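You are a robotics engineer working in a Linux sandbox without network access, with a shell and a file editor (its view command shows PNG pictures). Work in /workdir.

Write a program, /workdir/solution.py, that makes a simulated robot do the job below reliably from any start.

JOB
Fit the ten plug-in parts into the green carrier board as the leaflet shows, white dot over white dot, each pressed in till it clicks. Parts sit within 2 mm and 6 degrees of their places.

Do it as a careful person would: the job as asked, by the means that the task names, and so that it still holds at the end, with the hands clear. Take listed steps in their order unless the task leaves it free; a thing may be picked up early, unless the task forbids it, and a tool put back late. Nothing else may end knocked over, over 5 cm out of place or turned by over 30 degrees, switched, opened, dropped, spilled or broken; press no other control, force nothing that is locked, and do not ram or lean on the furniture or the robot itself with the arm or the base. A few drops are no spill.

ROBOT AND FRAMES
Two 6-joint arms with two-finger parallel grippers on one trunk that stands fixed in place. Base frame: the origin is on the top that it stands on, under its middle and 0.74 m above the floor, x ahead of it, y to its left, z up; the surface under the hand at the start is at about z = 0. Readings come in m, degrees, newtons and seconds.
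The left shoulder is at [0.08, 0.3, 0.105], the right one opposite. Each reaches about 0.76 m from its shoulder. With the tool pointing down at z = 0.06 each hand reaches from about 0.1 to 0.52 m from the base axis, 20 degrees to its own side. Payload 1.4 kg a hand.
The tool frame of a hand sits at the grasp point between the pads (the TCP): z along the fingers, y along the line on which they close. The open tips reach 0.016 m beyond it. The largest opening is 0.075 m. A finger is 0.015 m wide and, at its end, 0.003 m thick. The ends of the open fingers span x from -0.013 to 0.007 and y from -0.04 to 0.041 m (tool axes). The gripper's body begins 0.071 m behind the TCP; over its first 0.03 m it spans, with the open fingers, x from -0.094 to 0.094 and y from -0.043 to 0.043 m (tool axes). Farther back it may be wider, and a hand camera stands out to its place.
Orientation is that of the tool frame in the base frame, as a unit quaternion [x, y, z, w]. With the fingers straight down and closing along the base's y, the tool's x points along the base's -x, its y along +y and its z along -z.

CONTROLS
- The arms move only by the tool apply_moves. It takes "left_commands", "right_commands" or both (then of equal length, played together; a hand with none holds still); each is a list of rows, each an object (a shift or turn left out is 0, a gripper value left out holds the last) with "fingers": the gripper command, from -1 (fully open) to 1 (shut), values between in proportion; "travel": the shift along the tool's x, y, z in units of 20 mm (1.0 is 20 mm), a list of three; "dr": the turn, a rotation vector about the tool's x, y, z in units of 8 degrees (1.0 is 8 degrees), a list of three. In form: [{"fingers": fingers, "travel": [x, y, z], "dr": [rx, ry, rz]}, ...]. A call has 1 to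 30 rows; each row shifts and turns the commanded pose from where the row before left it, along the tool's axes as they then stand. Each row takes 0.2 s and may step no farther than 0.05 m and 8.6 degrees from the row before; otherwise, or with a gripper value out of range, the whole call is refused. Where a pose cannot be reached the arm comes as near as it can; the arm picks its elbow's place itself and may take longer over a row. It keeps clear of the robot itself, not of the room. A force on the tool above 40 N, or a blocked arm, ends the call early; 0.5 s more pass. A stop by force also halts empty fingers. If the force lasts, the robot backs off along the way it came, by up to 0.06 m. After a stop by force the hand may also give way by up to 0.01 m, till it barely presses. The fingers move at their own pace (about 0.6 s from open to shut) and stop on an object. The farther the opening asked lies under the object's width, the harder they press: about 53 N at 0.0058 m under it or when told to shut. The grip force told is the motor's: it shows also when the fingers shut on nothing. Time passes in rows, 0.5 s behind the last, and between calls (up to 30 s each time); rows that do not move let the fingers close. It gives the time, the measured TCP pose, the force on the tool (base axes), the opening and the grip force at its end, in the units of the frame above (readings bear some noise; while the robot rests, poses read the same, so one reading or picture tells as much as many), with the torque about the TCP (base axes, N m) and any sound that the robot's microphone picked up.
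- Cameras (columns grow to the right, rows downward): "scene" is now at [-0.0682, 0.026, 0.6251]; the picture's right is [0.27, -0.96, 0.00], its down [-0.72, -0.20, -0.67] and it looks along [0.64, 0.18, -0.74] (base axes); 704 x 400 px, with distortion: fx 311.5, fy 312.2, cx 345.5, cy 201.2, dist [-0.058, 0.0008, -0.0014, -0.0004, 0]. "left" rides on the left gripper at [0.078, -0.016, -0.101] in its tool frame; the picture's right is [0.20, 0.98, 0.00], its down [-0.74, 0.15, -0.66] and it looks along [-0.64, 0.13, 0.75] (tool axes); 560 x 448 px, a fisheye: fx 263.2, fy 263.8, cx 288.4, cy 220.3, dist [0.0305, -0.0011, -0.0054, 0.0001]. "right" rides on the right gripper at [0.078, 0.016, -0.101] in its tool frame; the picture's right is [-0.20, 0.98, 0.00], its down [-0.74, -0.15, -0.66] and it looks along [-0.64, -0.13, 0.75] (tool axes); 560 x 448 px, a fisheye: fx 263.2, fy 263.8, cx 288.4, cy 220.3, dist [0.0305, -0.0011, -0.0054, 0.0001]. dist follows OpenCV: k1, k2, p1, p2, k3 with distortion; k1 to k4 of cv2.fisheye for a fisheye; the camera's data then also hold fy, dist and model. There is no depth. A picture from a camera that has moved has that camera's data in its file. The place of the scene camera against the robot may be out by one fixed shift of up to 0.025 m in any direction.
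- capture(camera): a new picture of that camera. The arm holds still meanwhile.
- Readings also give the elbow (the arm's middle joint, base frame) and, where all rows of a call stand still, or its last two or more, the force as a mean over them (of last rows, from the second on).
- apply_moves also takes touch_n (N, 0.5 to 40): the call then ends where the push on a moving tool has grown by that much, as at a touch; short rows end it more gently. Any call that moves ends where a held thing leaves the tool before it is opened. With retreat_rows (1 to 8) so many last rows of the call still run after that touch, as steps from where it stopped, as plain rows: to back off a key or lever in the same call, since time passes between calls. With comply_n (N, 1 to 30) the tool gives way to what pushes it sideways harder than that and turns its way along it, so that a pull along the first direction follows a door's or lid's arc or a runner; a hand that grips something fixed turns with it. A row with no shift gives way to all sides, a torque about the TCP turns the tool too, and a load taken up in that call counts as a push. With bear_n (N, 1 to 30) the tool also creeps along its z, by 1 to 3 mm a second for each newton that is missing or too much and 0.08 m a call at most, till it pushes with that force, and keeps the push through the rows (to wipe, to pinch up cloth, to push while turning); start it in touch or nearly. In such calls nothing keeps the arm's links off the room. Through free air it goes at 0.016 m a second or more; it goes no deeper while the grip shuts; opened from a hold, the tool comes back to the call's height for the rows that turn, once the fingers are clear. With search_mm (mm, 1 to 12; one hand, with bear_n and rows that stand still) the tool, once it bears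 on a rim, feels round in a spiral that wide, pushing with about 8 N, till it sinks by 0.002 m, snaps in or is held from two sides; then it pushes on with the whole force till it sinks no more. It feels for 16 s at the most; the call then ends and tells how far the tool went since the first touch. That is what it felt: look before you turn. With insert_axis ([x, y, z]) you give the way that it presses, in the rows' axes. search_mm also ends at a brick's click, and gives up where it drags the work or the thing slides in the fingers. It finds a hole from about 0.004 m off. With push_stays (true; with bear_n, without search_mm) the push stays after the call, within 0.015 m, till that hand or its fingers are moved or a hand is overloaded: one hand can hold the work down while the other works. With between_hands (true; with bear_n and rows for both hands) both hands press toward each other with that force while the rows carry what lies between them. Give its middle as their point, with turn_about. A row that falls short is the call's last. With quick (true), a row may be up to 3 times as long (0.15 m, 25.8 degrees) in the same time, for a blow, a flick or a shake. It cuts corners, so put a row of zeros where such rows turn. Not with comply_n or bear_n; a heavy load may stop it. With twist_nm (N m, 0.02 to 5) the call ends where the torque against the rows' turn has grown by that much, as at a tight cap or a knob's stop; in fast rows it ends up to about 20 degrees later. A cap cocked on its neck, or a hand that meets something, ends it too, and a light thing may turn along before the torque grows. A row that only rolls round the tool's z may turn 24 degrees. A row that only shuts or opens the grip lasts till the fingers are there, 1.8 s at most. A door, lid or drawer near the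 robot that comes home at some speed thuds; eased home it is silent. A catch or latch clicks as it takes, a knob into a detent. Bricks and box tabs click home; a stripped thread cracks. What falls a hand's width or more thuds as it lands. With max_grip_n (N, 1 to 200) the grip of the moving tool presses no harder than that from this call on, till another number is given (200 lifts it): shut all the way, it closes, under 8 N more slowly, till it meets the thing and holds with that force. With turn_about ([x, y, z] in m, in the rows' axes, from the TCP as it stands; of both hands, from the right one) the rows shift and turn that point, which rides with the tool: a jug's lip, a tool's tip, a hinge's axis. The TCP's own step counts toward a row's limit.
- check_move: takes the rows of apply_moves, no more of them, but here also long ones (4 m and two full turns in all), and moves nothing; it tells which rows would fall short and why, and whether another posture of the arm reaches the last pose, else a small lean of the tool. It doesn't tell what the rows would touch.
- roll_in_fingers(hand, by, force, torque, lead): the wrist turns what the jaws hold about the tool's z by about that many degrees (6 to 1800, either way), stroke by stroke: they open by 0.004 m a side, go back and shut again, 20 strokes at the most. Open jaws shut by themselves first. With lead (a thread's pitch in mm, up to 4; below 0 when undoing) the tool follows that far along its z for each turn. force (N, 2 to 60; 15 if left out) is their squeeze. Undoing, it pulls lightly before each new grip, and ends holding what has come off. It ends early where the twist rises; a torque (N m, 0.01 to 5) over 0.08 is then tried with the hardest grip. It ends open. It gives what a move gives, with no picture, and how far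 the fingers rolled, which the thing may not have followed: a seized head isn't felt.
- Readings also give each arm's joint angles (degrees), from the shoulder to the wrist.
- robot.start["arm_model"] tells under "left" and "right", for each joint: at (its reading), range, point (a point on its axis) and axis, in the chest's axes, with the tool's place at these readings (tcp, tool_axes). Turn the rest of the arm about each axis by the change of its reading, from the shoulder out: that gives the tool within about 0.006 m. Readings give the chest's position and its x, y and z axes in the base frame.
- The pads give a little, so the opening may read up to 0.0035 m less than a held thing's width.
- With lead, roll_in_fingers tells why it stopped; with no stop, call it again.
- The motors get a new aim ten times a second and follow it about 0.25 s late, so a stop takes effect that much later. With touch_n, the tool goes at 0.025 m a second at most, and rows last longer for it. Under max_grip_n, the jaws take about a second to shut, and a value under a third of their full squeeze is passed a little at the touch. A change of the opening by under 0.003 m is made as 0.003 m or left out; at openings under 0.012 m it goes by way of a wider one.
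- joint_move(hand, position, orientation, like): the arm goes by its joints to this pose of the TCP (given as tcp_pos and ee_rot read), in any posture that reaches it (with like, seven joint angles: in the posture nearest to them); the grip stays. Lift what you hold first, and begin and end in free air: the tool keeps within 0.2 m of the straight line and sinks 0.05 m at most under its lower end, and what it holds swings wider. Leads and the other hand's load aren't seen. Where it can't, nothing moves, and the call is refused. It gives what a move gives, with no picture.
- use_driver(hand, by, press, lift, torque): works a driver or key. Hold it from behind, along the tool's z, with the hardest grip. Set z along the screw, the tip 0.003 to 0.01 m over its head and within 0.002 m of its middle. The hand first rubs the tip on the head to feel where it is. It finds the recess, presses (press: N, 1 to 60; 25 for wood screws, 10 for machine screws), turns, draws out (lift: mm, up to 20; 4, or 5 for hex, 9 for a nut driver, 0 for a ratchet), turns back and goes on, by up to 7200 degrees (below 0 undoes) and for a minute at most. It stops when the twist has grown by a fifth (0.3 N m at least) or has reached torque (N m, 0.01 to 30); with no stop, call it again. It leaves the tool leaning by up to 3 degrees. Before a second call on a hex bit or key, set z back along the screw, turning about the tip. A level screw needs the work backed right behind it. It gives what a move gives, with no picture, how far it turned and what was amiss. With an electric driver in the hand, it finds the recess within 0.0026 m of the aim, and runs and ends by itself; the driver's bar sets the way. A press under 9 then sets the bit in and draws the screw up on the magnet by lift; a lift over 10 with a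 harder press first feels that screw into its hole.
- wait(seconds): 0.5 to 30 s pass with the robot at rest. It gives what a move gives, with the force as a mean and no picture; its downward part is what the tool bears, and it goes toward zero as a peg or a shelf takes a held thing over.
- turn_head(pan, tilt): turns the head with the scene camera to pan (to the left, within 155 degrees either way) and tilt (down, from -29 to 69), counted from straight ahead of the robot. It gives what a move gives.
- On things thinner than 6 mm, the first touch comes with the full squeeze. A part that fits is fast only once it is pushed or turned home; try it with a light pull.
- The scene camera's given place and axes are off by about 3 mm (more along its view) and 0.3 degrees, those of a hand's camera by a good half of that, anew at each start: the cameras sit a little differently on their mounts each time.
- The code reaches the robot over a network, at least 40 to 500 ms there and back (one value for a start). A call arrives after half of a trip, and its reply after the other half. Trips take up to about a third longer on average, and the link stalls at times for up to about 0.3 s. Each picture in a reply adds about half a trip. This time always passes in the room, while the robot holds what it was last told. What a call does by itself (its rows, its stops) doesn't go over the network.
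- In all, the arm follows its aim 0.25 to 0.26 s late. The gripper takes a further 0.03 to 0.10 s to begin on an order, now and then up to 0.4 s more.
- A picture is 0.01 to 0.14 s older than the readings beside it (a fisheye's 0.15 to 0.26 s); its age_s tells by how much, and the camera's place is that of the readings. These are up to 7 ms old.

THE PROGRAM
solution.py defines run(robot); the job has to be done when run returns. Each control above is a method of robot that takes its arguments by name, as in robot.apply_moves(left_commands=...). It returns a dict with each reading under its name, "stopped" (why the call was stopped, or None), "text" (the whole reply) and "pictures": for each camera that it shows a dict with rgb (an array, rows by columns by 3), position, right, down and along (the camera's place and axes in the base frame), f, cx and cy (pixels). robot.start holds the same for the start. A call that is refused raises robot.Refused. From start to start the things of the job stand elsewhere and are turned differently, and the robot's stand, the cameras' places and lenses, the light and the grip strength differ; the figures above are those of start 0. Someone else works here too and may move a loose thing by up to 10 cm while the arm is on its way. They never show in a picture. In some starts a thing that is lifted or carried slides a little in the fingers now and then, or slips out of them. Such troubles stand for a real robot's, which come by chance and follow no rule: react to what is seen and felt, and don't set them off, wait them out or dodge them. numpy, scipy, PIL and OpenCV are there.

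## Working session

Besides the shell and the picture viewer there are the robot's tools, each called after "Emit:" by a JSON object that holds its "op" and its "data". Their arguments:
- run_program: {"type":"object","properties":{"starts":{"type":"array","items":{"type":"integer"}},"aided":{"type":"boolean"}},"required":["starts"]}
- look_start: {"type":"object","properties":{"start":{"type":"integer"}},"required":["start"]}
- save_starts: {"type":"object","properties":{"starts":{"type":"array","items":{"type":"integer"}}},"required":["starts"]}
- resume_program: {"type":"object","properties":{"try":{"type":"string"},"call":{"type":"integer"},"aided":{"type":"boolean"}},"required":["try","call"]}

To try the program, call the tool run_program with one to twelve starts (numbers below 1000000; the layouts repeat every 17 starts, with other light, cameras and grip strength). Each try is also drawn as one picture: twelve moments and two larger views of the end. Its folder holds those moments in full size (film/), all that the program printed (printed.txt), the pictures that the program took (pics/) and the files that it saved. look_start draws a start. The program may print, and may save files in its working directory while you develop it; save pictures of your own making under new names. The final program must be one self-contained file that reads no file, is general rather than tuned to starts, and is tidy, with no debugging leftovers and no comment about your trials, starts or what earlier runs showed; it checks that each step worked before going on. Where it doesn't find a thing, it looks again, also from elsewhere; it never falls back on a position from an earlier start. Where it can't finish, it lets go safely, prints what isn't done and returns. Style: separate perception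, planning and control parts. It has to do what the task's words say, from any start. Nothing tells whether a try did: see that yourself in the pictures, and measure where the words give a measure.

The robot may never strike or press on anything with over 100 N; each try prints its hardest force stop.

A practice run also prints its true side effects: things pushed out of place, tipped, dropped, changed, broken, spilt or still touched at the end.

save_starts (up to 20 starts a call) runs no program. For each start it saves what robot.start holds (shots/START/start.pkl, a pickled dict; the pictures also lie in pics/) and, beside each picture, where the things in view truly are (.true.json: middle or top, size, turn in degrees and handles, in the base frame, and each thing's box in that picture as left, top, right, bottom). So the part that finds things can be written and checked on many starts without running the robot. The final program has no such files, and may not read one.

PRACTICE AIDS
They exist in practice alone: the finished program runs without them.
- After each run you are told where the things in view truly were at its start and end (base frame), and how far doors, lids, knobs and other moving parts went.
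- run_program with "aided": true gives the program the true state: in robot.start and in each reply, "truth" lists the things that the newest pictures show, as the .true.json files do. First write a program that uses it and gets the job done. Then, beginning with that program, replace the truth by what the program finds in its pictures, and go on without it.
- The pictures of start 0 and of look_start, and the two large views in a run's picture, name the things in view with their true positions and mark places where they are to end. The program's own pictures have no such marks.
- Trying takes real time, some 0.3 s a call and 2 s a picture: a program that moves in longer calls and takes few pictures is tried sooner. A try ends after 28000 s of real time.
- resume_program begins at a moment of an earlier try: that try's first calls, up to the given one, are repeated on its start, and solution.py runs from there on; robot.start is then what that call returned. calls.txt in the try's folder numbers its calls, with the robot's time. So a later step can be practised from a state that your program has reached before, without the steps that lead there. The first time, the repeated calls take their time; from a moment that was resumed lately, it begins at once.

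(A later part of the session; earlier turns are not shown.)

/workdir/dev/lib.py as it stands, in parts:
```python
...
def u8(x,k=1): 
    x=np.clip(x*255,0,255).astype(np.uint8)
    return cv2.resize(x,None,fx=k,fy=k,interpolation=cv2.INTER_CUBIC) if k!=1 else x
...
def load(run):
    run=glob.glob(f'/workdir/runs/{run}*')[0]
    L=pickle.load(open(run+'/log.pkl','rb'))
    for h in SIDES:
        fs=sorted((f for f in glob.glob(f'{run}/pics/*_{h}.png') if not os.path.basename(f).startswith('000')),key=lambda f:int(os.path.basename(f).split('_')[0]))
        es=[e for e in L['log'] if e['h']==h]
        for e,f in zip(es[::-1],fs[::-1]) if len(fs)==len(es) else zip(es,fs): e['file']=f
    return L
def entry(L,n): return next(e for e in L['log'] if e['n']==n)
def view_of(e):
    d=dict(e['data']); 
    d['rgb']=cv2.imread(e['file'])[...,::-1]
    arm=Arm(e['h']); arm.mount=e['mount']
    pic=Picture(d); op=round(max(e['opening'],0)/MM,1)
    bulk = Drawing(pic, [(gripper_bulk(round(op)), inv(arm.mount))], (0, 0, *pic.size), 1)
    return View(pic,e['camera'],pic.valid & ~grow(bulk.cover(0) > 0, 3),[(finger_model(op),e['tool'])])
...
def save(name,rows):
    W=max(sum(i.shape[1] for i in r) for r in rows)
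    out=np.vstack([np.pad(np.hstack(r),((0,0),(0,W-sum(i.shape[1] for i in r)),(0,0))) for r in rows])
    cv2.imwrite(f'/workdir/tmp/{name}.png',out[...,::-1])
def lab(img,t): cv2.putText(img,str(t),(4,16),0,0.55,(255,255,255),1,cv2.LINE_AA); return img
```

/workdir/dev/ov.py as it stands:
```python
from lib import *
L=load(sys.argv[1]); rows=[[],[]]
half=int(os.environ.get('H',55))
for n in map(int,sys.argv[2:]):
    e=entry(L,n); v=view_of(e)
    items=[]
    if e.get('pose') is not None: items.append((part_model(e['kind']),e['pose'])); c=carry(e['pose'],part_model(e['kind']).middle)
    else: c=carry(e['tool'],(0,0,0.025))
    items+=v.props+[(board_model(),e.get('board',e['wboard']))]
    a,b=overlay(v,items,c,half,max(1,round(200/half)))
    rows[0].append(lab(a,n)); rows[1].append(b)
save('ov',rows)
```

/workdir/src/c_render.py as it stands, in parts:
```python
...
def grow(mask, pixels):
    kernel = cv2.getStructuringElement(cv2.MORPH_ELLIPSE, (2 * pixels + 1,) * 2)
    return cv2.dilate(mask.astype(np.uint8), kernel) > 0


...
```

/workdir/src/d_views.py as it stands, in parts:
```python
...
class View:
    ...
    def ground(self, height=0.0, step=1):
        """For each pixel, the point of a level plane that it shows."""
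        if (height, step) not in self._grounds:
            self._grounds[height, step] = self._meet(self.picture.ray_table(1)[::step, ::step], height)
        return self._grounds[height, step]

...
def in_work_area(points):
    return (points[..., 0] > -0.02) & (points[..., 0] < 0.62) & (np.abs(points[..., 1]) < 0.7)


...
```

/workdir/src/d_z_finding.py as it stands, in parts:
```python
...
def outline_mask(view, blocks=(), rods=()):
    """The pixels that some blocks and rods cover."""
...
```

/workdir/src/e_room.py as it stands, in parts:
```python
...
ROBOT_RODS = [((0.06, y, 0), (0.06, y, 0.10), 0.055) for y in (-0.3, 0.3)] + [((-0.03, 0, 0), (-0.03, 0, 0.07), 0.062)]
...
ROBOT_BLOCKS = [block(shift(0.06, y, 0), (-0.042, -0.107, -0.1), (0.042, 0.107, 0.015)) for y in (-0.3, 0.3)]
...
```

```bash
cd /workdir && cat runs/019_start6/printed.txt | cut -c1-215 | sed -n 150,372p
```

```text
[369 800s]    plan left 6 w 26.00 pitch 0 cant 0 final
[375 807s]    grasped w 25.00 off [-1.9 -0.6 -0.5 -0.  -0.   0.2]
[377 808s]    in hand 0.64 [-0.2  0.2 -0.1  0.   0.  -0. ] | vs truth [-7.  3.  1.] yaw 1 tilt 0/1
[381 817s]    socket b 0.76 [-4.  -0.5  0.4] p 0.75 [-2.7  0.3  1.6 -0.   2.5 -0. ] OFF [ 5.3  1.3 15.2  0.9  1.4 -0.1]
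[384 822s]    LANDED aimed [0. 0.] by readings [-0.2 -0.8  2.2 -0.7  1.  -0.2] F [-3.0, 1.3, 1.0] 2 [-0.6, 0.6, 1] [0.1, 0.0, 1]
[385 822s]    socket b 0.64 [-3.6 -0.2  0.4] p 0.67 [ 0.1 -0.   0.1 -0.   0.  -0. ] OFF [-0.7 -1.1  2.9 -0.6  1.8 -0.3]
[386 828s]    call left 12 {'bear_n': 28} [304.6  59.2  39.1] F [0.0, -1.7, 26.2] w 25.00 
[387 829s]    call left 3 {'bear_n': 1} [305.1  59.3  40.5] F [-4.7, 4.0, 12.6] w 25.00 
[390 831s]    socket b 0.64 [-2.9 -1.3  0.5] p 0.72 [ 0.6  0.2  1.5  0.  -2.8 -0. ] OFF [-2.1 -1.2  4.3  0.6 -1.5  0. ]
[400 845s]    LANDED aimed [0. 0.] by readings [ 0.6  1.9  4.7 -0.3  0.3  0.2] F [-3.0, 4.1, 1.9] 8 [1.3, -0.5, -1] [0.1, -0.6, -1]
[401 845s]    socket b 0.67 [-3.2 -1.   0. ] p 0.72 [-3.9  0.5  2.5  0.   6.1 -0. ] OFF [ 2.8  2.1  2.3 -0.5  6.1  0.1]
[402 850s]    call left 12 {'bear_n': 28} [307.   56.4  38. ] F [0.1, -2.5, 26.0] w 25.00 
[403 851s]    call left 3 {'bear_n': 1} [307.8  55.5  40.3] F [-3.9, 1.6, 13.1] w 25.00 
[404 852s]    call left 3 {} [306.2  55.   35.1] F [-1.8, -1.2, 5.3] w 25.00 heard: snap
[406 854s]    socket b 0.67 [-4.   0.1  0.4] p 0.78 [-2.1  0.   0.9  0.   2.8 -0. ] OFF [ 3.8 -0.1 -1.9  0.1  3.3  0.1]
[411 860s]    call left 1 {} [308.2  59.1  49.5] F [1.5, -3.7, 0.7] w 25.00 heard: pop
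[416 866s]    LANDED aimed [0. 0.] by readings [-0.7 -0.5  3.4  1.1 -2.1  0.4] F [-2.5, 1.2, 4.2] 8 [-3.1, 4.9, 15] [-0.6, -0.2, -1]
[417 866s]    socket b 0.66 [-3.3 -0.3 -0.2] p 0.73 [ 3.  -0.3 -2.9  0.   0.8  0. ] OFF [-5.  -0.6  7.1  1.3 -0.6  0.4]
[418 866s]    socket b 0.67 [-3.3 -0.2 -0.2] p 0.72 [-0. -0. -0.  0. -0.  0.] OFF [-5.  -0.7  7.   1.3 -0.7  0.5]
[421 871s] ===== 5 sensor [259.7 210.3   8.9]
[421 871s]    plan left 1 w 9.50 pitch 0 cant 0 final
[424 876s]    seen exactly sensor 0.78 [251.9 214.5  -0.4] y173.0 whole [('sen', 0.778, 173)] | vs truth [-12.   5.  -1.] yaw 2 tilt 0/0
[424 876s]    plan left 1 w 9.50 pitch 0 cant 0 final
[430 884s] SETBACK the fingers haven't closed on the part as planned
[430 884s] ===== 5 sensor [251.9 214.6   8.4]
[430 884s]    plan left 1 w 9.50 pitch 0 cant 0 final
[433 886s]    seen exactly sensor 0.75 [251.6 215.5   0.2] y173.7 whole [('sen', 0.754, 174)] | vs truth [-12.   5.   0.] yaw 2 tilt 0/0
[433 886s]    plan left 1 w 9.50 pitch 0 cant 0 final
[437 891s]    grasped w 9.00 off [ 0.7  0.6 -0.5 -0.  -0.1 -0.1]
[439 892s]    in hand 0.92 [-2.2  0.3  1.1  0.  -0.  -0. ] | vs truth [-12.   3.  -1.] yaw 1 tilt 0/0
[444 904s]    socket b 0.85 [-0.7 -0.6 -0.2] p 0.95 [ 0.3 -0.1  0.2  0.  -0.  -0. ] OFF [ 0.9  1.6 18.4  0.4  0.  -0. ]
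[451 914s]    LANDED aimed [0. 0.] by readings [-0.1 -0.6  3.5 -0.7  0.6  0. ] F [-6.7, 6.8, -1.8] 6 [-0.6, -1.3, -2] [0.2, -0.1, -1]
[452 914s]    socket b 0.84 [-1.  -1.1 -1.4] p 0.90 [ 0.1 -0.1  0.1  0.   0.  -0. ] OFF [ 0.3 -0.3  4.5 -0.6  0.6  0. ]
[455 917s]    socket b 0.84 [-0.5 -0.3 -0.6] p 0.93 [-0.1  0.  -0.   0.  -0.  -0. ] OFF [ 0.4  0.4 14.6 -0.1  0.5 -0.1]
[458 922s]    LANDED aimed [0. 0.] by readings [-0.3 -1.1  5.4 -0.5  0.6  0.2] F [-3.7, 4.7, 0.5] 2 [-0.8, 1.2, -1] [-0.3, 0.3, 0]
[459 922s]    socket b 0.83 [-0.9 -0.6 -1. ] p 0.90 [-0.  -0.1 -0.   0.  -0.  -0. ] OFF [ 0.2 -0.8  5.9 -0.4  0.5  0. ]
[462 926s]    socket b 0.85 [-1.1 -0.4 -0.6] p 0.93 [-0.1  0.1 -0.1  0.  -0.  -0. ] OFF [ 0.5  0.4 17.1 -0.   0.3 -0.2]
[465 931s]    LANDED aimed [0.  0.2] by readings [-0.2 -0.1  3.6 -0.8  0.4  0.2] F [-1.6, 0.9, 1.2] 2 [-1.4, 0.0, -1] [0.2, -0.1, 0]
[466 931s]    socket b 0.83 [-1.1 -0.2 -0.9] p 0.89 [ 0.1 -0.1  0.1  0.  -0.  -0. ] OFF [-0.1 -0.5  3.9 -0.9  0.4  0.1]
[469 934s]    socket b 0.84 [ 0.1 -1.8 -0.3] p 0.93 [-0.1  0.  -0.1  0.  -0.  -0. ] OFF [-0.3  1.  15.  -0.3  0.6  0.1]
[473 940s]    LANDED aimed [0.  0.4] by readings [-0.2  0.1  4.1 -0.7  0.5  0.1] F [-2.3, 2.6, 1.1] 3 [-0.2, 0.6, 0] [-0.1, -0.3, 1]
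[474 940s]    socket b 0.84 [-0.2 -1.3 -1. ] p 0.89 [ 0.2 -0.   0.1  0.  -0.  -0. ] OFF [ 0.1 -0.5  4.7 -0.7  0.5  0.1]
[477 944s]    socket b 0.85 [-0.4 -1.4 -0.3] p 0.94 [-0.1  0.1 -0.1 -0.  -0.  -0. ] OFF [ 0.8  2.3 17.7  0.1  0.2  0.1]
[487 956s]    LANDED aimed [0.  0.6] by readings [-0.3 -0.3  2.2 -0.7  0.5  0.1] F [-2.8, 3.6, 0.7] 8 [-0.5, -0.4, 0] [0.5, -0.1, 1]
[488 956s]    socket b 0.83 [-0.7 -1.  -0.8] p 0.89 [ 0.  -0.1  0.   0.  -0.  -0. ] OFF [-0.  -0.7  2.7 -0.8  0.5  0.1]
[489 960s]    call left 12 {'bear_n': 28} [305.1 -15.1  41.6] F [3.0, -1.3, 23.4] w 9.00 heard: snap
[490 961s]    call left 3 {'bear_n': 1} [305.1 -14.8  42.8] F [-4.2, 4.8, 11.7] w 9.00 
[491 961s]    socket b 0.83 [ 0.2 -1.6 -2.9] p 0.88 [ 0.  0.  0.  0. -0. -0.] OFF [ 0.4 -0.6  1.4 -0.5 -1.2  0.2]
[494 966s] ===== 6 radio [468.3 -94.2   9.9]
[494 966s]    plan right 7 w 20.00 pitch 0 cant 0 final
[501 990s]    seen exactly radio 0.77 [470.1 -97.3   2.4] y108.3 whole [('rad', 0.766, 108)] | vs truth [-7.  7.  2.] yaw 0 tilt 0/0
[501 990s]    plan right 7 w 20.00 pitch 0 cant 0 final
[507 997s]    grasped w 19.00 off [-0.5  1.4 -2.7 -0.3 -0.1  0. ]
[509 999s]    in hand 0.64 [0.1 0.1 0.  0.  0.  0. ] | vs truth [-7.  6.  3.] yaw 1 tilt 1/1
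[514 1012s]    socket b 0.72 [ 0.5  0.7 -0. ] p 0.66 [-0.   0.1  0.   0.   0.  -0. ] OFF [-0.5  0.9 19.8 -0.2  0.2  0.2]
[516 1016s]    LANDED aimed [0. 0.] by readings [ 0.5 -0.4  3.4 -0.5 -0.5 -0.1] F [-1.5, -2.0, 2.8] 1 [-0.4, -0.3, -1] [-0.4, -0.3, -1]
[517 1016s]    socket b 0.64 [ 0.8  0.7 -0.6] p 0.66 [0.1 0.  0.1 0.  0.  0. ] OFF [ 0.2 -0.3  3.5 -0.2 -0.2  0. ]
[518 1021s]    call right 12 {'bear_n': 28} [307.6 -73.2  33.9] F [1.2, 3.8, 25.8] w 19.00 heard: snap
[519 1023s]    call right 3 {'bear_n': 1} [308.2 -72.4  36. ] F [-4.0, -3.2, 13.0] w 19.00 
[520 1023s]    socket b 0.64 [ 1.2  1.5 -2. ] p 0.60 [-0.  -0.1 -0.   0.   0.   0. ] OFF [ 0.2 -0.   2.3  0.5 -0.1  0.2]
[523 1028s] ===== 9 buzzer [ 216.1 -218.3    8.5]
[523 1028s]    plan right 1 w 17.50 pitch 0 cant 0 final
[527 1034s]    seen exactly buzzer 0.97 [ 216.4 -218.4   -1. ] y8.1 whole [('buz', 0.966, 8), ('buz', 0.844, 168), ('buz', 0.834, -13), ('buz', 0.681, -99), ('buz', 0.678, 81)] | vs truth [-5.  2. -1.] yaw -12 tilt 
[527 1034s]    plan right 1 w 17.50 pitch 0 cant 0 final
[533 1042s]    grasped w 16.30 off [ 0.4 -0.4 -0.6  0.4 -0.1  0.1]
[535 1044s]    in hand 0.90 [-1.5 -0.4  0.9 -0.   0.  -0. ] | vs truth [-5.  3. -3.] yaw 9 tilt 0/1
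[539 1053s]    socket b 0.84 [ 0.6 -0.4 -0.4] p 0.78 [-0.1  0.  -0.1  0.   0.  -0. ] OFF [-0.6  1.9 19.1  0.7  0.3 -0. ]
[543 1059s]    LANDED aimed [0. 0.] by readings [ 0.2 -0.9  3.2 -0.9 -0.8 -0. ] F [-1.1, -1.6, 1.7] 3 [-0.6, -0.1, -1] [0.2, 0.3, -1]
[544 1059s]    socket b 0.81 [ 0.1 -0.8 -1. ] p 0.81 [ 5.5  0.1 -2.9 -0.  -7.4  0. ] OFF [ 0.5 -2.5  7.   6.6 -0.7  0. ]
[547 1062s]    socket b 0.85 [ 1.4 -0.7  0. ] p 0.74 [-0.2  0.1 -0.1 -0.   0.  -0. ] OFF [-1.2  1.4 18.5  1.   0.5 -0.2]
[549 1066s]    LANDED aimed [0. 0.] by readings [ 0.3 -0.   3.1 -0.7 -0.7  0.1] F [-5.6, -3.8, 0.6] 1 [-0.3, 0.3, -2] [-0.3, 0.3, -2]
[550 1066s]    socket b 0.83 [ 1.6 -0.5 -0.7] p 0.74 [ 3.3  0.3 -3.2 -0.  -2.9  0. ] OFF [-0.3 -1.8  7.3  2.3 -0.7  0.1]
[553 1069s]    socket b 0.85 [ 1.7 -0.7  0.1] p 0.85 [-0.    0.    0.   -0.    0.22 -0.  ] OFF [-0.   -0.    0.02 -0.21  0.   -0.  ]
[555 1073s]    LANDED aimed [0. 0.] by readings [ 0.3  0.3  4.9 -0.7 -0.4 -0.2] F [-5.0, -3.6, 2.4] 1 [0.2, 0.2, -1] [0.2, 0.2, -1]
[556 1073s]    socket b 0.81 [ 0.4 -0.1 -1.2] p 0.77 [ 7.5  1.2 -6.7 -0.  -7.6  0. ] OFF [ 0.3 -4.7 13.   6.6 -0.4 -0.2]
[559 1076s]    socket b 0.85 [ 1.  -0.4 -0.5] p 0.78 [-1.2 -0.3 -0.8 -0.   0.  -0. ] OFF [-0.9  2.4 18.9  0.9  0.5 -0.2]
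[565 1085s]    LANDED aimed [0.  0.2] by readings [-0.1 -1.3  3.  -1.2 -0.9  0. ] F [-2.8, -3.7, 0.8] 5 [0.5, 0.1, -1] [-0.2, -0.1, -2]
[566 1085s]    socket b 0.83 [ 0.7 -1.4 -0.2] p 0.82 [-1.5  0.   0.2 -0.   7.  -0. ] OFF [ 0.1 -2.   2.8 -8.1 -0.9 -0.2]
[567 1089s]    call right 12 {'bear_n': 28} [265.1 -66.2  40.5] F [4.8, 0.7, 25.6] w 16.50 
[568 1090s]    call right 3 {'bear_n': 1} [265.9 -65.1  42.6] F [1.3, -3.1, 13.8] w 16.50 
[571 1092s]    socket b 0.78 [-0.3 -0.5 -0.6] p 0.85 [-0.3 -0.1 -0.2  0.   0.  -0. ] OFF [ 0.1 -1.3  1.9 -0.1 -1.   0.8]
[576 1100s]    LANDED aimed [0. 0.] by readings [ 1.3 -1.   1.6 -1.3 -1.  -0.1] F [-4.8, -4.1, 1.3] 4 [0.3, -1.1, -2] [0.3, -0.3, -1]
[577 1100s]    socket b 0.79 [ 0.7 -0.1 -1. ] p 0.85 [ 0.   0.1  0.   0.   0.  -0. ] OFF [ 0.3 -1.3  1.7 -1.2 -0.9  0. ]
[578 1104s]    call right 12 {'bear_n': 28} [262.4 -66.   39.9] F [2.6, 0.7, 24.7] w 16.30 heard: snap
[579 1105s]    call right 3 {'bear_n': 1} [263.4 -64.9  41.8] F [-2.0, -3.3, 12.4] w 16.30 
[580 1105s]    socket b 0.79 [-0.5 -0.8 -2. ] p 0.82 [ 0.2 -0.1  0.1 -0.   0.  -0. ] OFF [ 0.1 -1.2  0.2 -1.5  0.7 -0.3]
[581 1107s]    call right 1 {} [262.7 -65.4  34.9] F [0.2, 0.0, -0.1] w 26.40 stopped in row 1 (right hand): the force on the tool passed its limit at 40 N (the readings are from after the stop); the commanded pose 
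[583 1110s] SETBACK stopped in row 1 (right hand): the force on the tool passed its limit at 40 N (the readings are from after the stop); the commanded pose is now the measured one
[583 1110s] ===== 9 buzzer [ 216.7 -217.2   39.4]
[583 1110s]    plan right 1 w 17.50 pitch 0 cant 0 final
[587 1118s] SETBACK the part isn't where it was seen
[591 1129s] scene [('rela', [232.0, -278.0]), ('fuse', [140.0, 123.0]), ('proc?', [352.0, -657.0]), ('proc?', [61.0, 646.0]), ('buzz?', [23.0, -33.0]), ('buzz?', [-14.0, 57.0])]
[591 1129s] ===== 9 buzzer [ 23.  -33.2   8.8]
[591 1129s]    no plan
[594 1142s]    seen fuse 0.14 [22.3 19.6  0. ] y90.0   | vs truth [-121. -104.    5.] yaw 18 tilt 0/90
[594 1142s] SETBACK the part isn't where it was seen
[598 1155s] scene [('rela', [232.0, -278.0]), ('fuse', [140.0, 123.0]), ('proc?', [352.0, -657.0]), ('proc?', [61.0, 646.0]), ('buzz?', [-14.0, 57.0])]
[598 1155s] ===== 9 buzzer [-13.6  57.3   8.8]
[598 1155s]    no plan
[598 1155s] SETBACK there is no clear way
[600 1159s] scene [('rela', [232.0, -278.0]), ('fuse', [140.0, 123.0]), ('proc?', [352.0, -657.0]), ('proc?', [61.0, 646.0]), ('buzz?', [-14.0, 57.0])]
[600 1159s] ===== 9 buzzer [-13.6  57.3   8.8]
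[600 1159s]    no plan
[600 1159s] SETBACK there is no clear way
[602 1162s] scene [('rela', [232.0, -278.0]), ('fuse', [140.0, 123.0]), ('proc?', [352.0, -657.0]), ('proc?', [61.0, 646.0]), ('buzz?', [-14.0, 57.0])]
[602 1162s] ===== 9 buzzer [-13.6  57.3   8.8]
[602 1162s]    no plan
[602 1162s] SETBACK there is no clear way
[604 1166s] scene [('rela', [232.0, -278.0]), ('fuse', [140.0, 123.0]), ('proc?', [352.0, -657.0]), ('proc?', [61.0, 646.0]), ('buzz?', [-14.0, 57.0])]
[604 1166s] ===== 9 buzzer [-13.6  57.3   8.8]
[604 1166s]    no plan
[604 1166s] SETBACK there is no clear way
[606 1170s] scene [('rela', [232.0, -278.0]), ('fuse', [140.0, 123.0]), ('proc?', [352.0, -657.0]), ('proc?', [61.0, 646.0]), ('buzz?', [-14.0, 57.0])]
[606 1170s] ===== 9 buzzer [-13.6  57.3   8.8]
[606 1170s]    no plan
[606 1170s] SETBACK there is no clear way
[608 1173s] scene [('rela', [232.0, -278.0]), ('fuse', [140.0, 123.0]), ('proc?', [352.0, -657.0]), ('proc?', [61.0, 646.0]), ('buzz?', [-14.0, 57.0])]
[608 1173s] ===== 9 buzzer [-13.6  57.3   8.8]
[608 1173s]    no plan
[608 1173s] SETBACK there is no clear way
[610 1176s] scene [('rela', [232.0, -278.0]), ('fuse', [140.0, 123.0]), ('proc?', [352.0, -657.0]), ('proc?', [61.0, 646.0]), ('buzz?', [-14.0, 57.0])]
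[610 1176s] ===== 9 buzzer [-13.6  57.3   8.8]
[610 1176s]    no plan
[610 1176s] SETBACK there is no clear way
[612 1180s] scene [('rela', [232.0, -278.0]), ('fuse', [140.0, 123.0]), ('proc?', [352.0, -657.0]), ('proc?', [61.0, 646.0]), ('buzz?', [-14.0, 57.0])]
[612 1180s] ===== 9 buzzer [-13.6  57.3   8.8]
[612 1180s]    no plan
[612 1180s] SETBACK there is no clear way
[614 1184s] scene [('rela', [232.0, -278.0]), ('fuse', [140.0, 123.0]), ('proc?', [352.0, -657.0]), ('proc?', [61.0, 646.0]), ('buzz?', [-14.0, 57.0])]
[614 1184s] ===== 9 buzzer [-13.6  57.3   8.8]
[614 1184s]    no plan
[614 1184s] SETBACK there is no clear way
[614 1184s] ===== 7 relay [ 232.1 -277.7    9. ]
[614 1184s]    plan right 18 w 24.00 pitch -36 cant 0 [ 320. -240.    0.] y60.0 up [0. 0. 1.]
[617 1193s]    seen exactly relay 0.69 [ 226.4 -264.    11.3] y18.4 whole [('rel', 0.689, -162), ('rel', 0.587, 165)] | vs truth [-6.  4.  2.] yaw 1 tilt 90/90
[617 1193s]    plan right 18 w 24.00 pitch -36 cant 0 [ 320. -240.    0.] y60.0 up [0. 0. 1.]
[621 1200s]    grasped w 23.20 off [ 0.1 -0.2  0.6  0.1  3.1  0.1]
[623 1201s]    in hand 0.92 [-0.8 -0.1  0.2 -0.  -0.   0. ] | vs truth [-5.  2.  2.] yaw 1 tilt 90/90
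[626 1213s]    in hand 0.92 [-0.   0.1  0.  -0.  -0.   0. ] | vs truth [-5.  4. -1.] yaw 1 tilt 7/7
[630 1219s] ===== 7 relay [ 320.  -240.    12.5]
[630 1219s]    plan right 0 w 24.00 pitch 0 cant 0 final
[633 1226s]    seen exactly relay 0.88 [ 320.1 -239.9   -2.4] y60.1 whole [('rel', 0.878, 60), ('rel', 0.877, 60), ('rel', 0.474, 170)] | vs truth [-4.  2. -3.] yaw 1 tilt 0/0
[633 1226s]    plan right 0 w 24.00 pitch 0 cant 0 final
[638 1232s]    grasped w 23.00 off [ 0.4 -0.6 -0.9  0.2  0.1  0.3]
[640 1234s]    in hand 0.89 [-0.8 -0.3  1.1 -0.  -0.   0. ] | vs truth [-3.  2. -3.] yaw 1 tilt 0/0
[644 1242s]    socket b 0.78 [ 0.  -1.1  0.7] p 0.82 [ 0.1 -0.3  0.   0.   0.   0. ] OFF [-0.4  0.4 14.4  0.   0.2 -0.2]
[652 1252s]    LANDED aimed [0. 0.] by readings [-0.9  0.7  3.   0.7  1.   0. ] F [-2.4, -4.0, 1.7] 7 [-0.2, 0.4, -4] [0.4, -0.3, 1]
[653 1252s]    socket b 0.76 [ 0.1 -0.6  0.7] p 0.92 [ 3.2  0.7 -3.   0.  -3.7  0. ] OFF [-0.2  2.4  6.2 -2.9  1.1  0.1]
[656 1254s]    socket b 0.79 [ 1.2 -0.7  1.1] p 0.82 [-0.1  0.  -0.1 -0.   0.   0. ] OFF [ 1.5 -1.6 17.4 -0.8 -0.3 -0.1]
[666 1267s]    LANDED aimed [0. 0.] by readings [0.3 0.4 1.7 0.5 1.1 0.1] F [-5.1, -6.9, -1.7] 8 [-0.4, 1.5, 0] [-1.6, 2.2, -1]
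[667 1267s]    socket b 0.79 [ 1.  -1.4  0.9] p 0.78 [ 0.1  0.2  0.1 -0.  -0.  -0. ] OFF [ 0.3 -0.3  2.1  0.6  1.   0. ]
[668 1271s]    call right 12 {'bear_n': 28} [264.7  51.1  42.9] F [2.9, 3.2, 22.7] w 23.00 heard: snap
[669 1272s]    call right 3 {'bear_n': 1} [265.1  50.9  43.6] F [-4.1, -5.5, 12.0] w 23.00 
[670 1272s]    socket b 0.81 [-0.4 -0.6 -0.9] p 0.89 [-0.1  0.  -0.1  0.   0.  -0. ] OFF [ 0.7 -0.6  0.1  0.3 -1.  -0.2]
[673 1276s] ===== 8 fuse [140.4 122.8   5. ]
[673 1276s]    plan left 35 w 22.00 pitch 48 cant 0 [140.4 122.8   0. ] y-60.0 up [0. 0. 1.]
[680 1302s]    seen exactly fuse 0.59 [142.3 124.   -6.6] y85.5  [('fus', 0.591, 85), ('fus', 0.586, 94), ('fus', 0.571, 79), ('fus', 0.552, 126), ('fus', 0.514, 59)] | vs truth [-1.  0. -2.] yaw 13 tilt 0/90
[680 1302s]    plan left 7 w 10.00 pitch 0 cant 0 final
[684 1313s]    seen exactly fuse 0.88 [124.1 127.3   1.4] y72.7 whole [('fus', 0.881, 73), ('fus', 0.828, -14), ('fus', 0.822, -106), ('fus', 0.813, 165), ('fus', 0.462, 96)] | vs truth [-9.  0. -4.] yaw 1 tilt 90/9
[684 1313s]    plan left 12 w 22.00 pitch 0 cant 13 [275.  231.3   5. ] y150.0 up [0. 1. 0.]
[687 1320s]    seen exactly fuse 0.92 [125.1 130.4   0.7] y72.8 whole [('fus', 0.922, 73), ('fus', 0.871, -108), ('fus', 0.834, 163), ('fus', 0.828, 162), ('fus', 0.82, -16)] | vs truth [-8.  3. -4.] yaw 1 tilt 90/9
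[687 1320s]    plan left 12 w 22.00 pitch 0 cant 13 [275.  231.3   5. ] y150.0 up [0. 1. 0.]
[693 1329s]    grasped w 21.10 off [0.   0.   0.01 0.22 0.   0.  ]
[695 1330s]    in hand 0.72 [ 0.1  0.6  0.2  0.   0.  -0. ] | vs truth [-8.  5. -4.] yaw 1 tilt 90/90
[697 1335s]    in hand 0.70 [-0.1  0.  -0.   0.   0.  -0. ] | vs truth [-12.   7.  -6.] yaw 1 tilt 90/90
[701 1342s] ===== 8 fuse [280. 240.   5.]
[701 1342s]    plan left 18 w 22.00 pitch -36 cant 0 [280. 240.   0.] y30.0 up [0. 0. 1.]
[704 1347s]    seen exactly fuse 0.60 [277.5 227.    5.8] y151.4 whole [('fus', 0.603, 151), ('fus', 0.539, -121), ('fus', 0.534, 65), ('fus', 0.532, -27), ('fus', 0.495, -21)] | vs truth [-16.   3.   1.] yaw 0 tilt
[704 1347s]    plan left 18 w 22.00 pitch -36 cant 0 [282.3 235.8   0. ] y30.0 up [0. 0. 1.]
[710 1356s]    grasped w 20.80 off [-0.6  1.9  2.3 -0.3  3.1 -0. ]
[712 1358s]    in hand 0.93 [ 3.1  0.7  2.8  0.  -8.7 -0. ] | vs truth [-16.   2.  -2.] yaw 1 tilt 81/89
[715 1367s]    in hand 0.92 [-0.4  0.1 -0.2  0.   0.  -0. ] | vs truth [-10.  -1.  -2.] yaw -0 tilt 0/8
[719 1374s] ===== 8 fuse [282.3 235.8  10. ]
[719 1374s]    plan left 6 w 10.00 pitch 0 cant 0 final
[723 1382s]    seen exactly fuse 0.40 [282.  241.6  -2.5] y32.1 whole [('fus', 0.401, 32), ('fus', 0.377, 32), ('fus', 0.299, 160), ('fus', 0.277, 52)] | vs truth [-13.   4.  -2.] yaw 2 tilt 0/0
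[723 1382s] SETBACK the part isn't where it was seen
[727 1393s] scene [('fuse', [291.0, 238.0]), ('proc?', [352.0, -657.0]), ('proc?', [61.0, 646.0]), ('buzz?', [-14.0, 57.0])]
[727 1393s] ===== 8 fuse [290.6 238.3  10. ]
[727 1393s]    plan left 6 w 10.00 pitch 0 cant 0 final
[731 1402s]    seen exactly fuse 0.36 [282.6 242.5  18.4] y31.3 whole [('fus', 0.365, 31), ('fus', 0.365, 32), ('fus', 0.252, -150), ('fus', 0.236, 51)] | vs truth [-12.   5.  -2.] yaw -69 tilt 180/0
[731 1402s] SETBACK the part isn't where it was seen
[735 1412s] scene [('fuse', [291.0, 238.0]), ('proc?', [352.0, -657.0]), ('proc?', [61.0, 646.0]), ('buzz?', [-14.0, 57.0])]
[735 1412s] ===== 8 fuse [290.5 238.4  10. ]
[735 1412s]    plan left 6 w 10.00 pitch 0 cant 0 final
[739 1421s]    seen exactly fuse 0.35 [282.7 242.6  18.5] y31.2 whole [('fus', 0.355, 31), ('fus', 0.353, 32), ('fus', 0.25, 47), ('fus', 0.223, -130)] | vs truth [-12.   5.  -2.] yaw -70 tilt 180/0
[739 1421s] SETBACK the part isn't where it was seen
[743 1432s] scene [('fuse', [290.0, 238.0]), ('proc?', [352.0, -657.0]), ('proc?', [61.0, 646.0]), ('buzz?', [-14.0, 57.0])]
[743 1432s] ===== 8 fuse [290.5 238.3  10. ]
[743 1432s]    plan left 6 w 10.00 pitch 0 cant 0 final
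[747 1441s]    seen exactly fuse 0.39 [281.7 241.4  -2.5] y31.9 whole [('fus', 0.39, 32), ('fus', 0.383, 31), ('fus', 0.277, 23), ('fus', 0.259, -117)] | vs truth [-13.   3.  -2.] yaw 2 tilt 0/0
[747 1441s] SETBACK the part isn't where it was seen
[751 1451s] scene [('fuse', [291.0, 238.0]), ('proc?', [352.0, -657.0]), ('proc?', [61.0, 646.0]), ('buzz?', [-14.0, 57.0])]
[751 1451s] ===== 8 fuse [290.6 238.3  10. ]
[751 1451s]    plan left 6 w 10.00 pitch 0 cant 0 final
[755 1460s]    seen exactly fuse 0.38 [281.5 240.9  -2.4] y32.0 whole [('fus', 0.384, 32), ('fus', 0.373, 31), ('fus', 0.269, 17), ('fus', 0.264, -126)] | vs truth [-13.   3.  -2.] yaw 2 tilt 0/0
[755 1460s] SETBACK the part isn't where it was seen
[759 1471s] scene [('fuse', [291.0, 238.0]), ('proc?', [352.0, -657.0]), ('proc?', [61.0, 646.0]), ('buzz?', [-14.0, 57.0])]
[759 1471s] ===== 8 fuse [290.6 238.4  10. ]
[759 1471s]    plan left 6 w 10.00 pitch 0 cant 0 final
[763 1480s]    seen exactly fuse 0.38 [281.8 241.4  -2.5] y31.7 whole [('fus', 0.383, 32), ('fus', 0.376, 31), ('fus', 0.278, 13), ('fus', 0.262, -112)] | vs truth [-13.   3.  -3.] yaw 2 tilt 0/0
[763 1480s] SETBACK the part isn't where it was seen
[767 1490s] scene [('fuse', [290.0, 238.0]), ('proc?', [352.0, -657.0]), ('proc?', [61.0, 646.0]), ('buzz?', [-14.0, 57.0])]
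[767 1490s] ===== 8 fuse [290.5 238.3  10. ]
[767 1490s]    plan left 6 w 10.00 pitch 0 cant 0 final
[771 1499s]    seen exactly fuse 0.41 [281.8 241.4  -2.6] y32.0 whole [('fus', 0.405, 32), ('fus', 0.395, 32), ('fus', 0.298, 19), ('fus', 0.282, -132)] | vs truth [-13.   3.  -3.] yaw 2 tilt 0/0
[771 1499s] SETBACK the part isn't where it was seen
[775 1510s] scene [('fuse', [291.0, 238.0]), ('proc?', [352.0, -657.0]), ('proc?', [61.0, 646.0]), ('buzz?', [-14.0, 57.0])]
[775 1510s] ===== 8 fuse [290.6 238.3  10. ]
[775 1510s]    plan left 6 w 10.00 pitch 0 cant 0 final
[778 1518s]    seen exactly fuse 0.39 [281.8 241.5  -2.4] y31.8 whole [('fus', 0.394, 32), ('fus', 0.387, 32), ('fus', 0.286, 21), ('fus', 0.268, -116)] | vs truth [-13.   3.  -2.] yaw 2 tilt 0/0
[778 1518s] SETBACK the part isn't where it was seen
[782 1528s] scene [('fuse', [291.0, 238.0]), ('proc?', [352.0, -657.0]), ('proc?', [61.0, 646.0]), ('buzz?', [-14.0, 57.0])]
[782 1528s] ===== 8 fuse [290.5 238.4  10. ]
[782 1528s]    plan left 6 w 10.00 pitch 0 cant 0 final
[786 1537s]    seen exactly fuse 0.37 [281.9 241.8  -2.5] y31.7 whole [('fus', 0.37, 32), ('fus', 0.369, 31), ('fus', 0.261, 41), ('fus', 0.243, -137)] | vs truth [-13.   4.  -3.] yaw 2 tilt 0/0
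[786 1537s] SETBACK the part isn't where it was seen
[790 1547s] scene [('fuse', [291.0, 238.0]), ('proc?', [352.0, -657.0]), ('proc?', [61.0, 646.0]), ('buzz?', [-14.0, 57.0])]
[790 1547s] ===== 8 fuse [290.5 238.3  10. ]
[790 1547s]    plan left 6 w 10.00 pitch 0 cant 0 final
[793 1555s]    seen exactly fuse 0.38 [281.7 241.4  -2.5] y32.1 whole [('fus', 0.382, 32), ('fus', 0.374, 32), ('fus', 0.272, 35), ('fus', 0.248, -123)] | vs truth [-13.   3.  -3.] yaw 2 tilt 0/0
[793 1555s] SETBACK the part isn't where it was seen
Not fitted: regulator, buzzer, fuse
real 610 waiting 487 cpu 125 calls 795 sim 1564.6
```

```bash
cd /workdir/dev && H=45 python ov.py 019 723 712 715 704 684 && cp ../tmp/ov.png ../tmp/ov_a.png && H=60 python ov.py 019 261 283 377 509 50 && cp ../tmp/ov.png ../tmp/ov_b.png
```

```text
(no output)
```

View /workdir/tmp/ov_a.png

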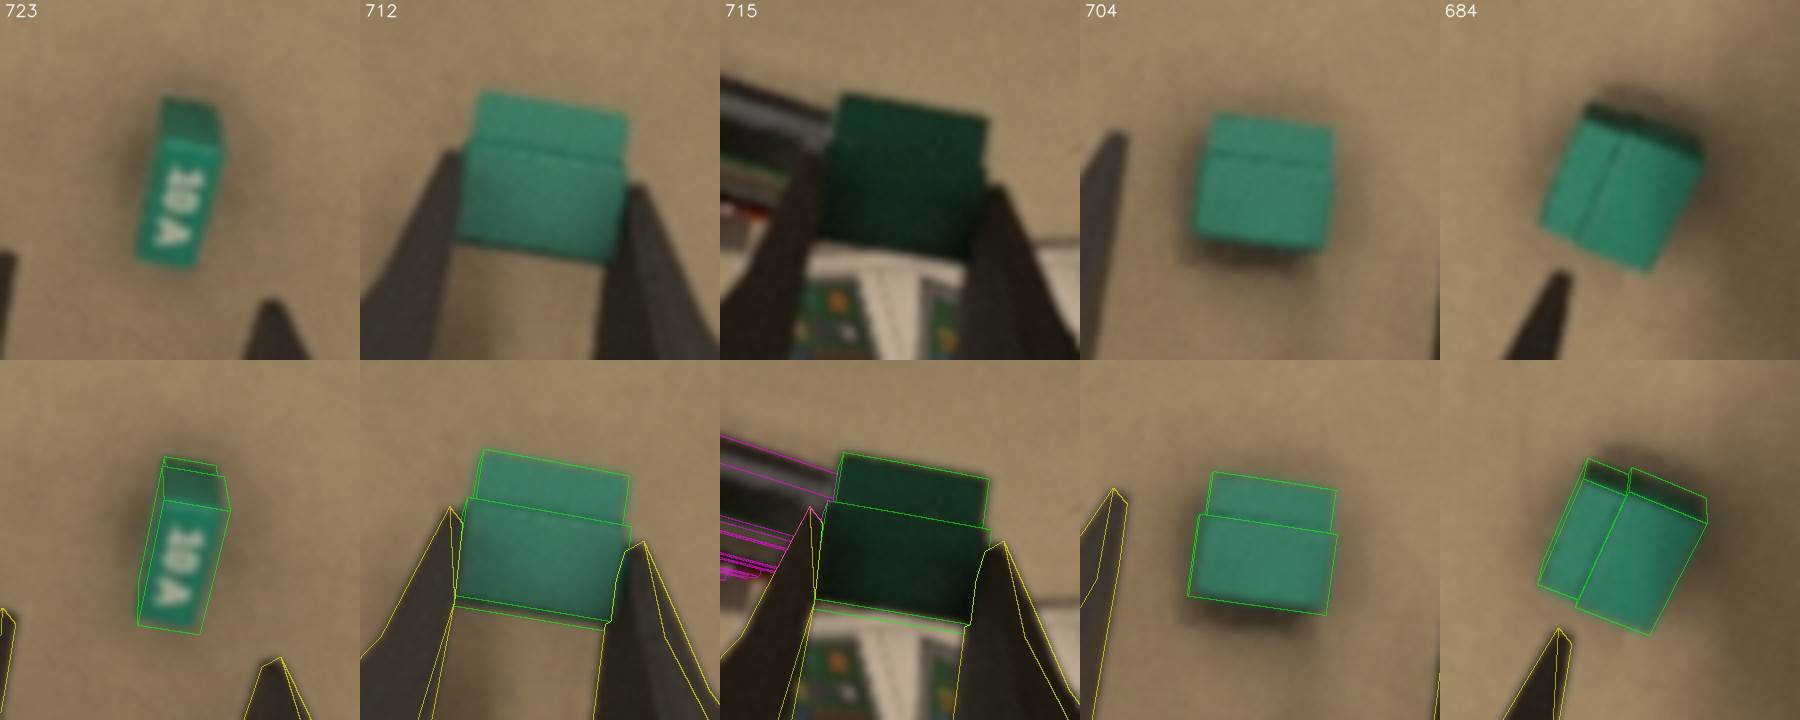

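View /workdir/tmp/ov_b.png

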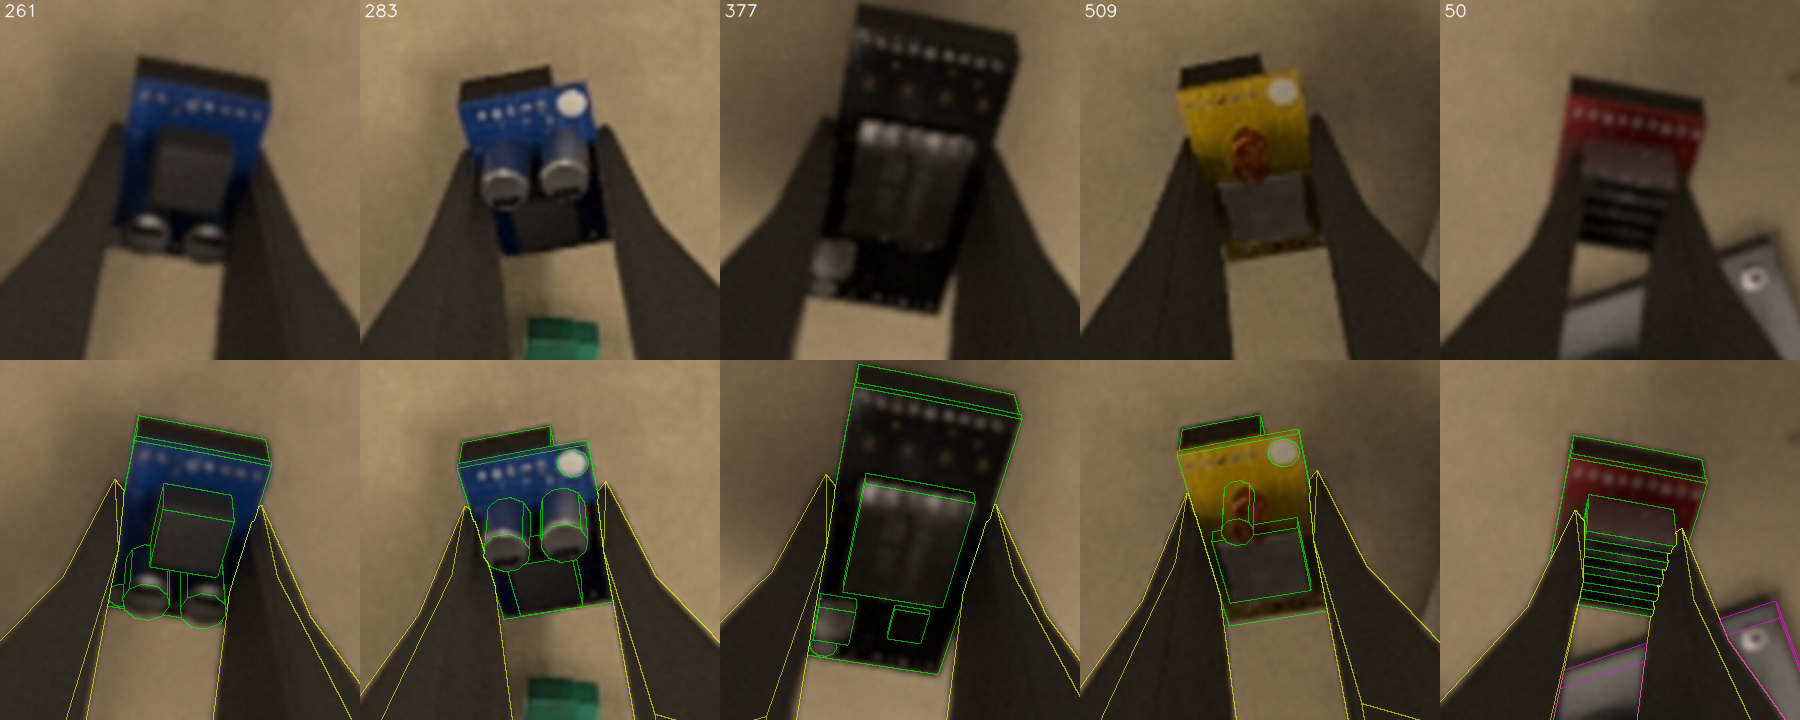

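```bash
cd /workdir && sed -n 380,392p runs/019_start6/calls.txt | cut -c1-200; cp solution.py tmp/solution_019.py; cat > solution.py <<'EOF'
import numpy as np
from scipy.spatial.transform import Rotation
def run(robot):
    h='left'
    def show(tag,r,full=False):
        extra=[l for l in r['text'].split('\n') if not l.startswith(('left_','right_','time','chest','head','left joints','right joints','truth','stops so far'))]
        print(tag,'t',r['time'],(np.array(r[h+'_tcp_pos'])*1000).round(1),'F',r[h+'_wrist_force'],'w',r[h+'_width'],extra,flush=True)
    r=robot.start; show('start',r)
    R=Rotation.from_quat(r[h+'_ee_rot']).as_matrix(); down=(-R[2]).tolist()
    def call(tag,rows,**k):
        r=robot.apply_moves(left_commands=rows,**k); show(tag,r); return r
    call('bear10',[{}]*5,bear_n=10,insert_axis=down)
    show('wait',robot.wait(seconds=0.5))
    call('bear30',[{}]*15,bear_n=30,insert_axis=down)
    show('wait',robot.wait(seconds=0.5))
    show('wait',robot.wait(seconds=1))
    call('zero',[{}]*2)
    call('zero',[{}]*2)
    for i in range(6):
        call('up4',[{'travel':(R[2]*0.2).tolist()},{}])
    robot.capture(camera=h)
EOF
```

```text
380 817.0 s joint_move
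381 817.3 s capture
382 819.2 s apply_moves
383 820.4 s apply_moves
384 822.1 s apply_moves
385 822.4 s capture
386 827.6 s apply_moves
387 829.0 s apply_moves
388 830.4 s apply_moves
389 831.4 s joint_move
390 831.7 s capture
391 834.4 s apply_moves
392 835.5 s apply_moves
```

Emit:
{"op": "resume_program", "data": {"try": "019_start6", "call": 385}}

```text
start 6: the program ran to its end; ended at 843 s after 14 calls; force stops 0; side effects: cb processor is still touched; picture: runs/020_start6/film.png
truly, at the start (base frame, m): motor driver module middle [0.129, -0.169, 0.011], turned -113.0 degrees; motor driver module middle [0.385, 0.164, 0.011], turned -126.0 degrees; motor driver module middle [0.198, -0.15, 0.011], turned -30.0 degrees; regulator module middle [0.125, 0.209, 0.01], turned 67.0 degrees; processor module middle [0.171, -0.015, 0.007], turned -165.0 degrees; motion sensor module middle [0.264, 0.21, 0.009], turned 171.0 degrees; radio module middle [0.477, -0.104, 0.01], turned 108.0 degrees; power relay middle [0.236, -0.28, 0.009], turned 17.0 degrees; fuse cartridge middle [0.143, 0.124, 0.005], turned 72.0 degrees; round buzzer middle [0.221, -0.22, 0.009], turned 50.0 degrees; leaflet middle [0.617, -0.009, 0.133], turned -90.0 degrees
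truly, at the end (base frame, m): motor driver module middle [0.361, 0.062, 0.028], turned -90.0 degrees; motor driver module middle [0.361, 0.016, 0.028], turned -90.0 degrees; regulator module middle [0.36, -0.076, 0.034], turned -90.0 degrees; processor module middle [0.314, 0.053, 0.031], turned -90.0 degrees; motion sensor module middle [0.264, 0.21, 0.009], turned 171.0 degrees; radio module middle [0.477, -0.104, 0.01], turned 108.0 degrees; power relay middle [0.236, -0.28, 0.009], turned 17.0 degrees; fuse cartridge middle [0.143, 0.124, 0.005], turned 72.0 degrees; round buzzer middle [0.221, -0.22, 0.009], turned 50.0 degrees; leaflet middle [0.617, -0.009, 0.133], turned -90.0 degrees
start t 822.4 [310.8  43.5  42.8] F [-3.1, 2.7, 1.2] w 0.025 ['taken']
bear10 t 824.3 [311.   43.2  42.4] F [1.4, -3.3, 9.2] w 0.025 []
wait t 825.6 [311.   43.2  42.4] F [2.0, -3.6, 9.3] w 0.025 []
bear30 t 829.4 [309.2  43.9  37.4] F [-0.9, -1.8, 30.0] w 0.025 []
wait t 830.6 [309.2  44.   37.4] F [-0.4, -0.7, 29.9] w 0.025 []
wait t 832.4 [309.2  44.   37.4] F [-0.5, -0.7, 29.5] w 0.025 []
zero t 833.6 [309.2  44.   37.4] F [-0.9, -0.7, 30.0] w 0.025 []
zero t 834.8 [309.3  44.   37.4] F [-1.1, -0.6, 29.6] w 0.025 []
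up4 t 836.0 [310.1  43.7  38.2] F [-1.1, -1.2, 27.1] w 0.025 []
up4 t 837.2 [310.5  43.3  38.9] F [-1.3, -0.7, 26.5] w 0.025 []
up4 t 838.4 [310.7  43.2  39.5] F [-0.6, -0.6, 23.5] w 0.025 []
up4 t 839.5 [310.8  43.3  39.6] F [-2.7, 1.2, 21.0] w 0.025 []
up4 t 840.7 [310.7  43.1  39.8] F [-2.8, 2.3, 19.1] w 0.025 []
up4 t 842.0 [310.7  43.   40.2] F [-4.0, 2.9, 16.6] w 0.025 []
```

```bash
cd /workdir/dev && cat > t30.py <<'EOF'
from lib import *
L=load(sys.argv[1]); rows=[]
for n in map(int,sys.argv[2:]):
    e=entry(L,n); v=view_of(e)
    hid=outline_mask(v,ROBOT_BLOCKS,ROBOT_RODS)
    img=u8(v.picture.rgb**0.7).copy()
    ed=grow(hid,1)&~hid; img[ed]=(255,0,255)
    wa=in_work_area(v.ground(0.01)); img[grow(wa,1)&~wa]=(0,255,255)
    rows.append(lab(img,n))
save('ov',[rows[:3],rows[3:]] if len(rows)>3 else [rows])
EOF
python t30.py 019 110 277 299 245 346 351
```

```text
(no output)
```

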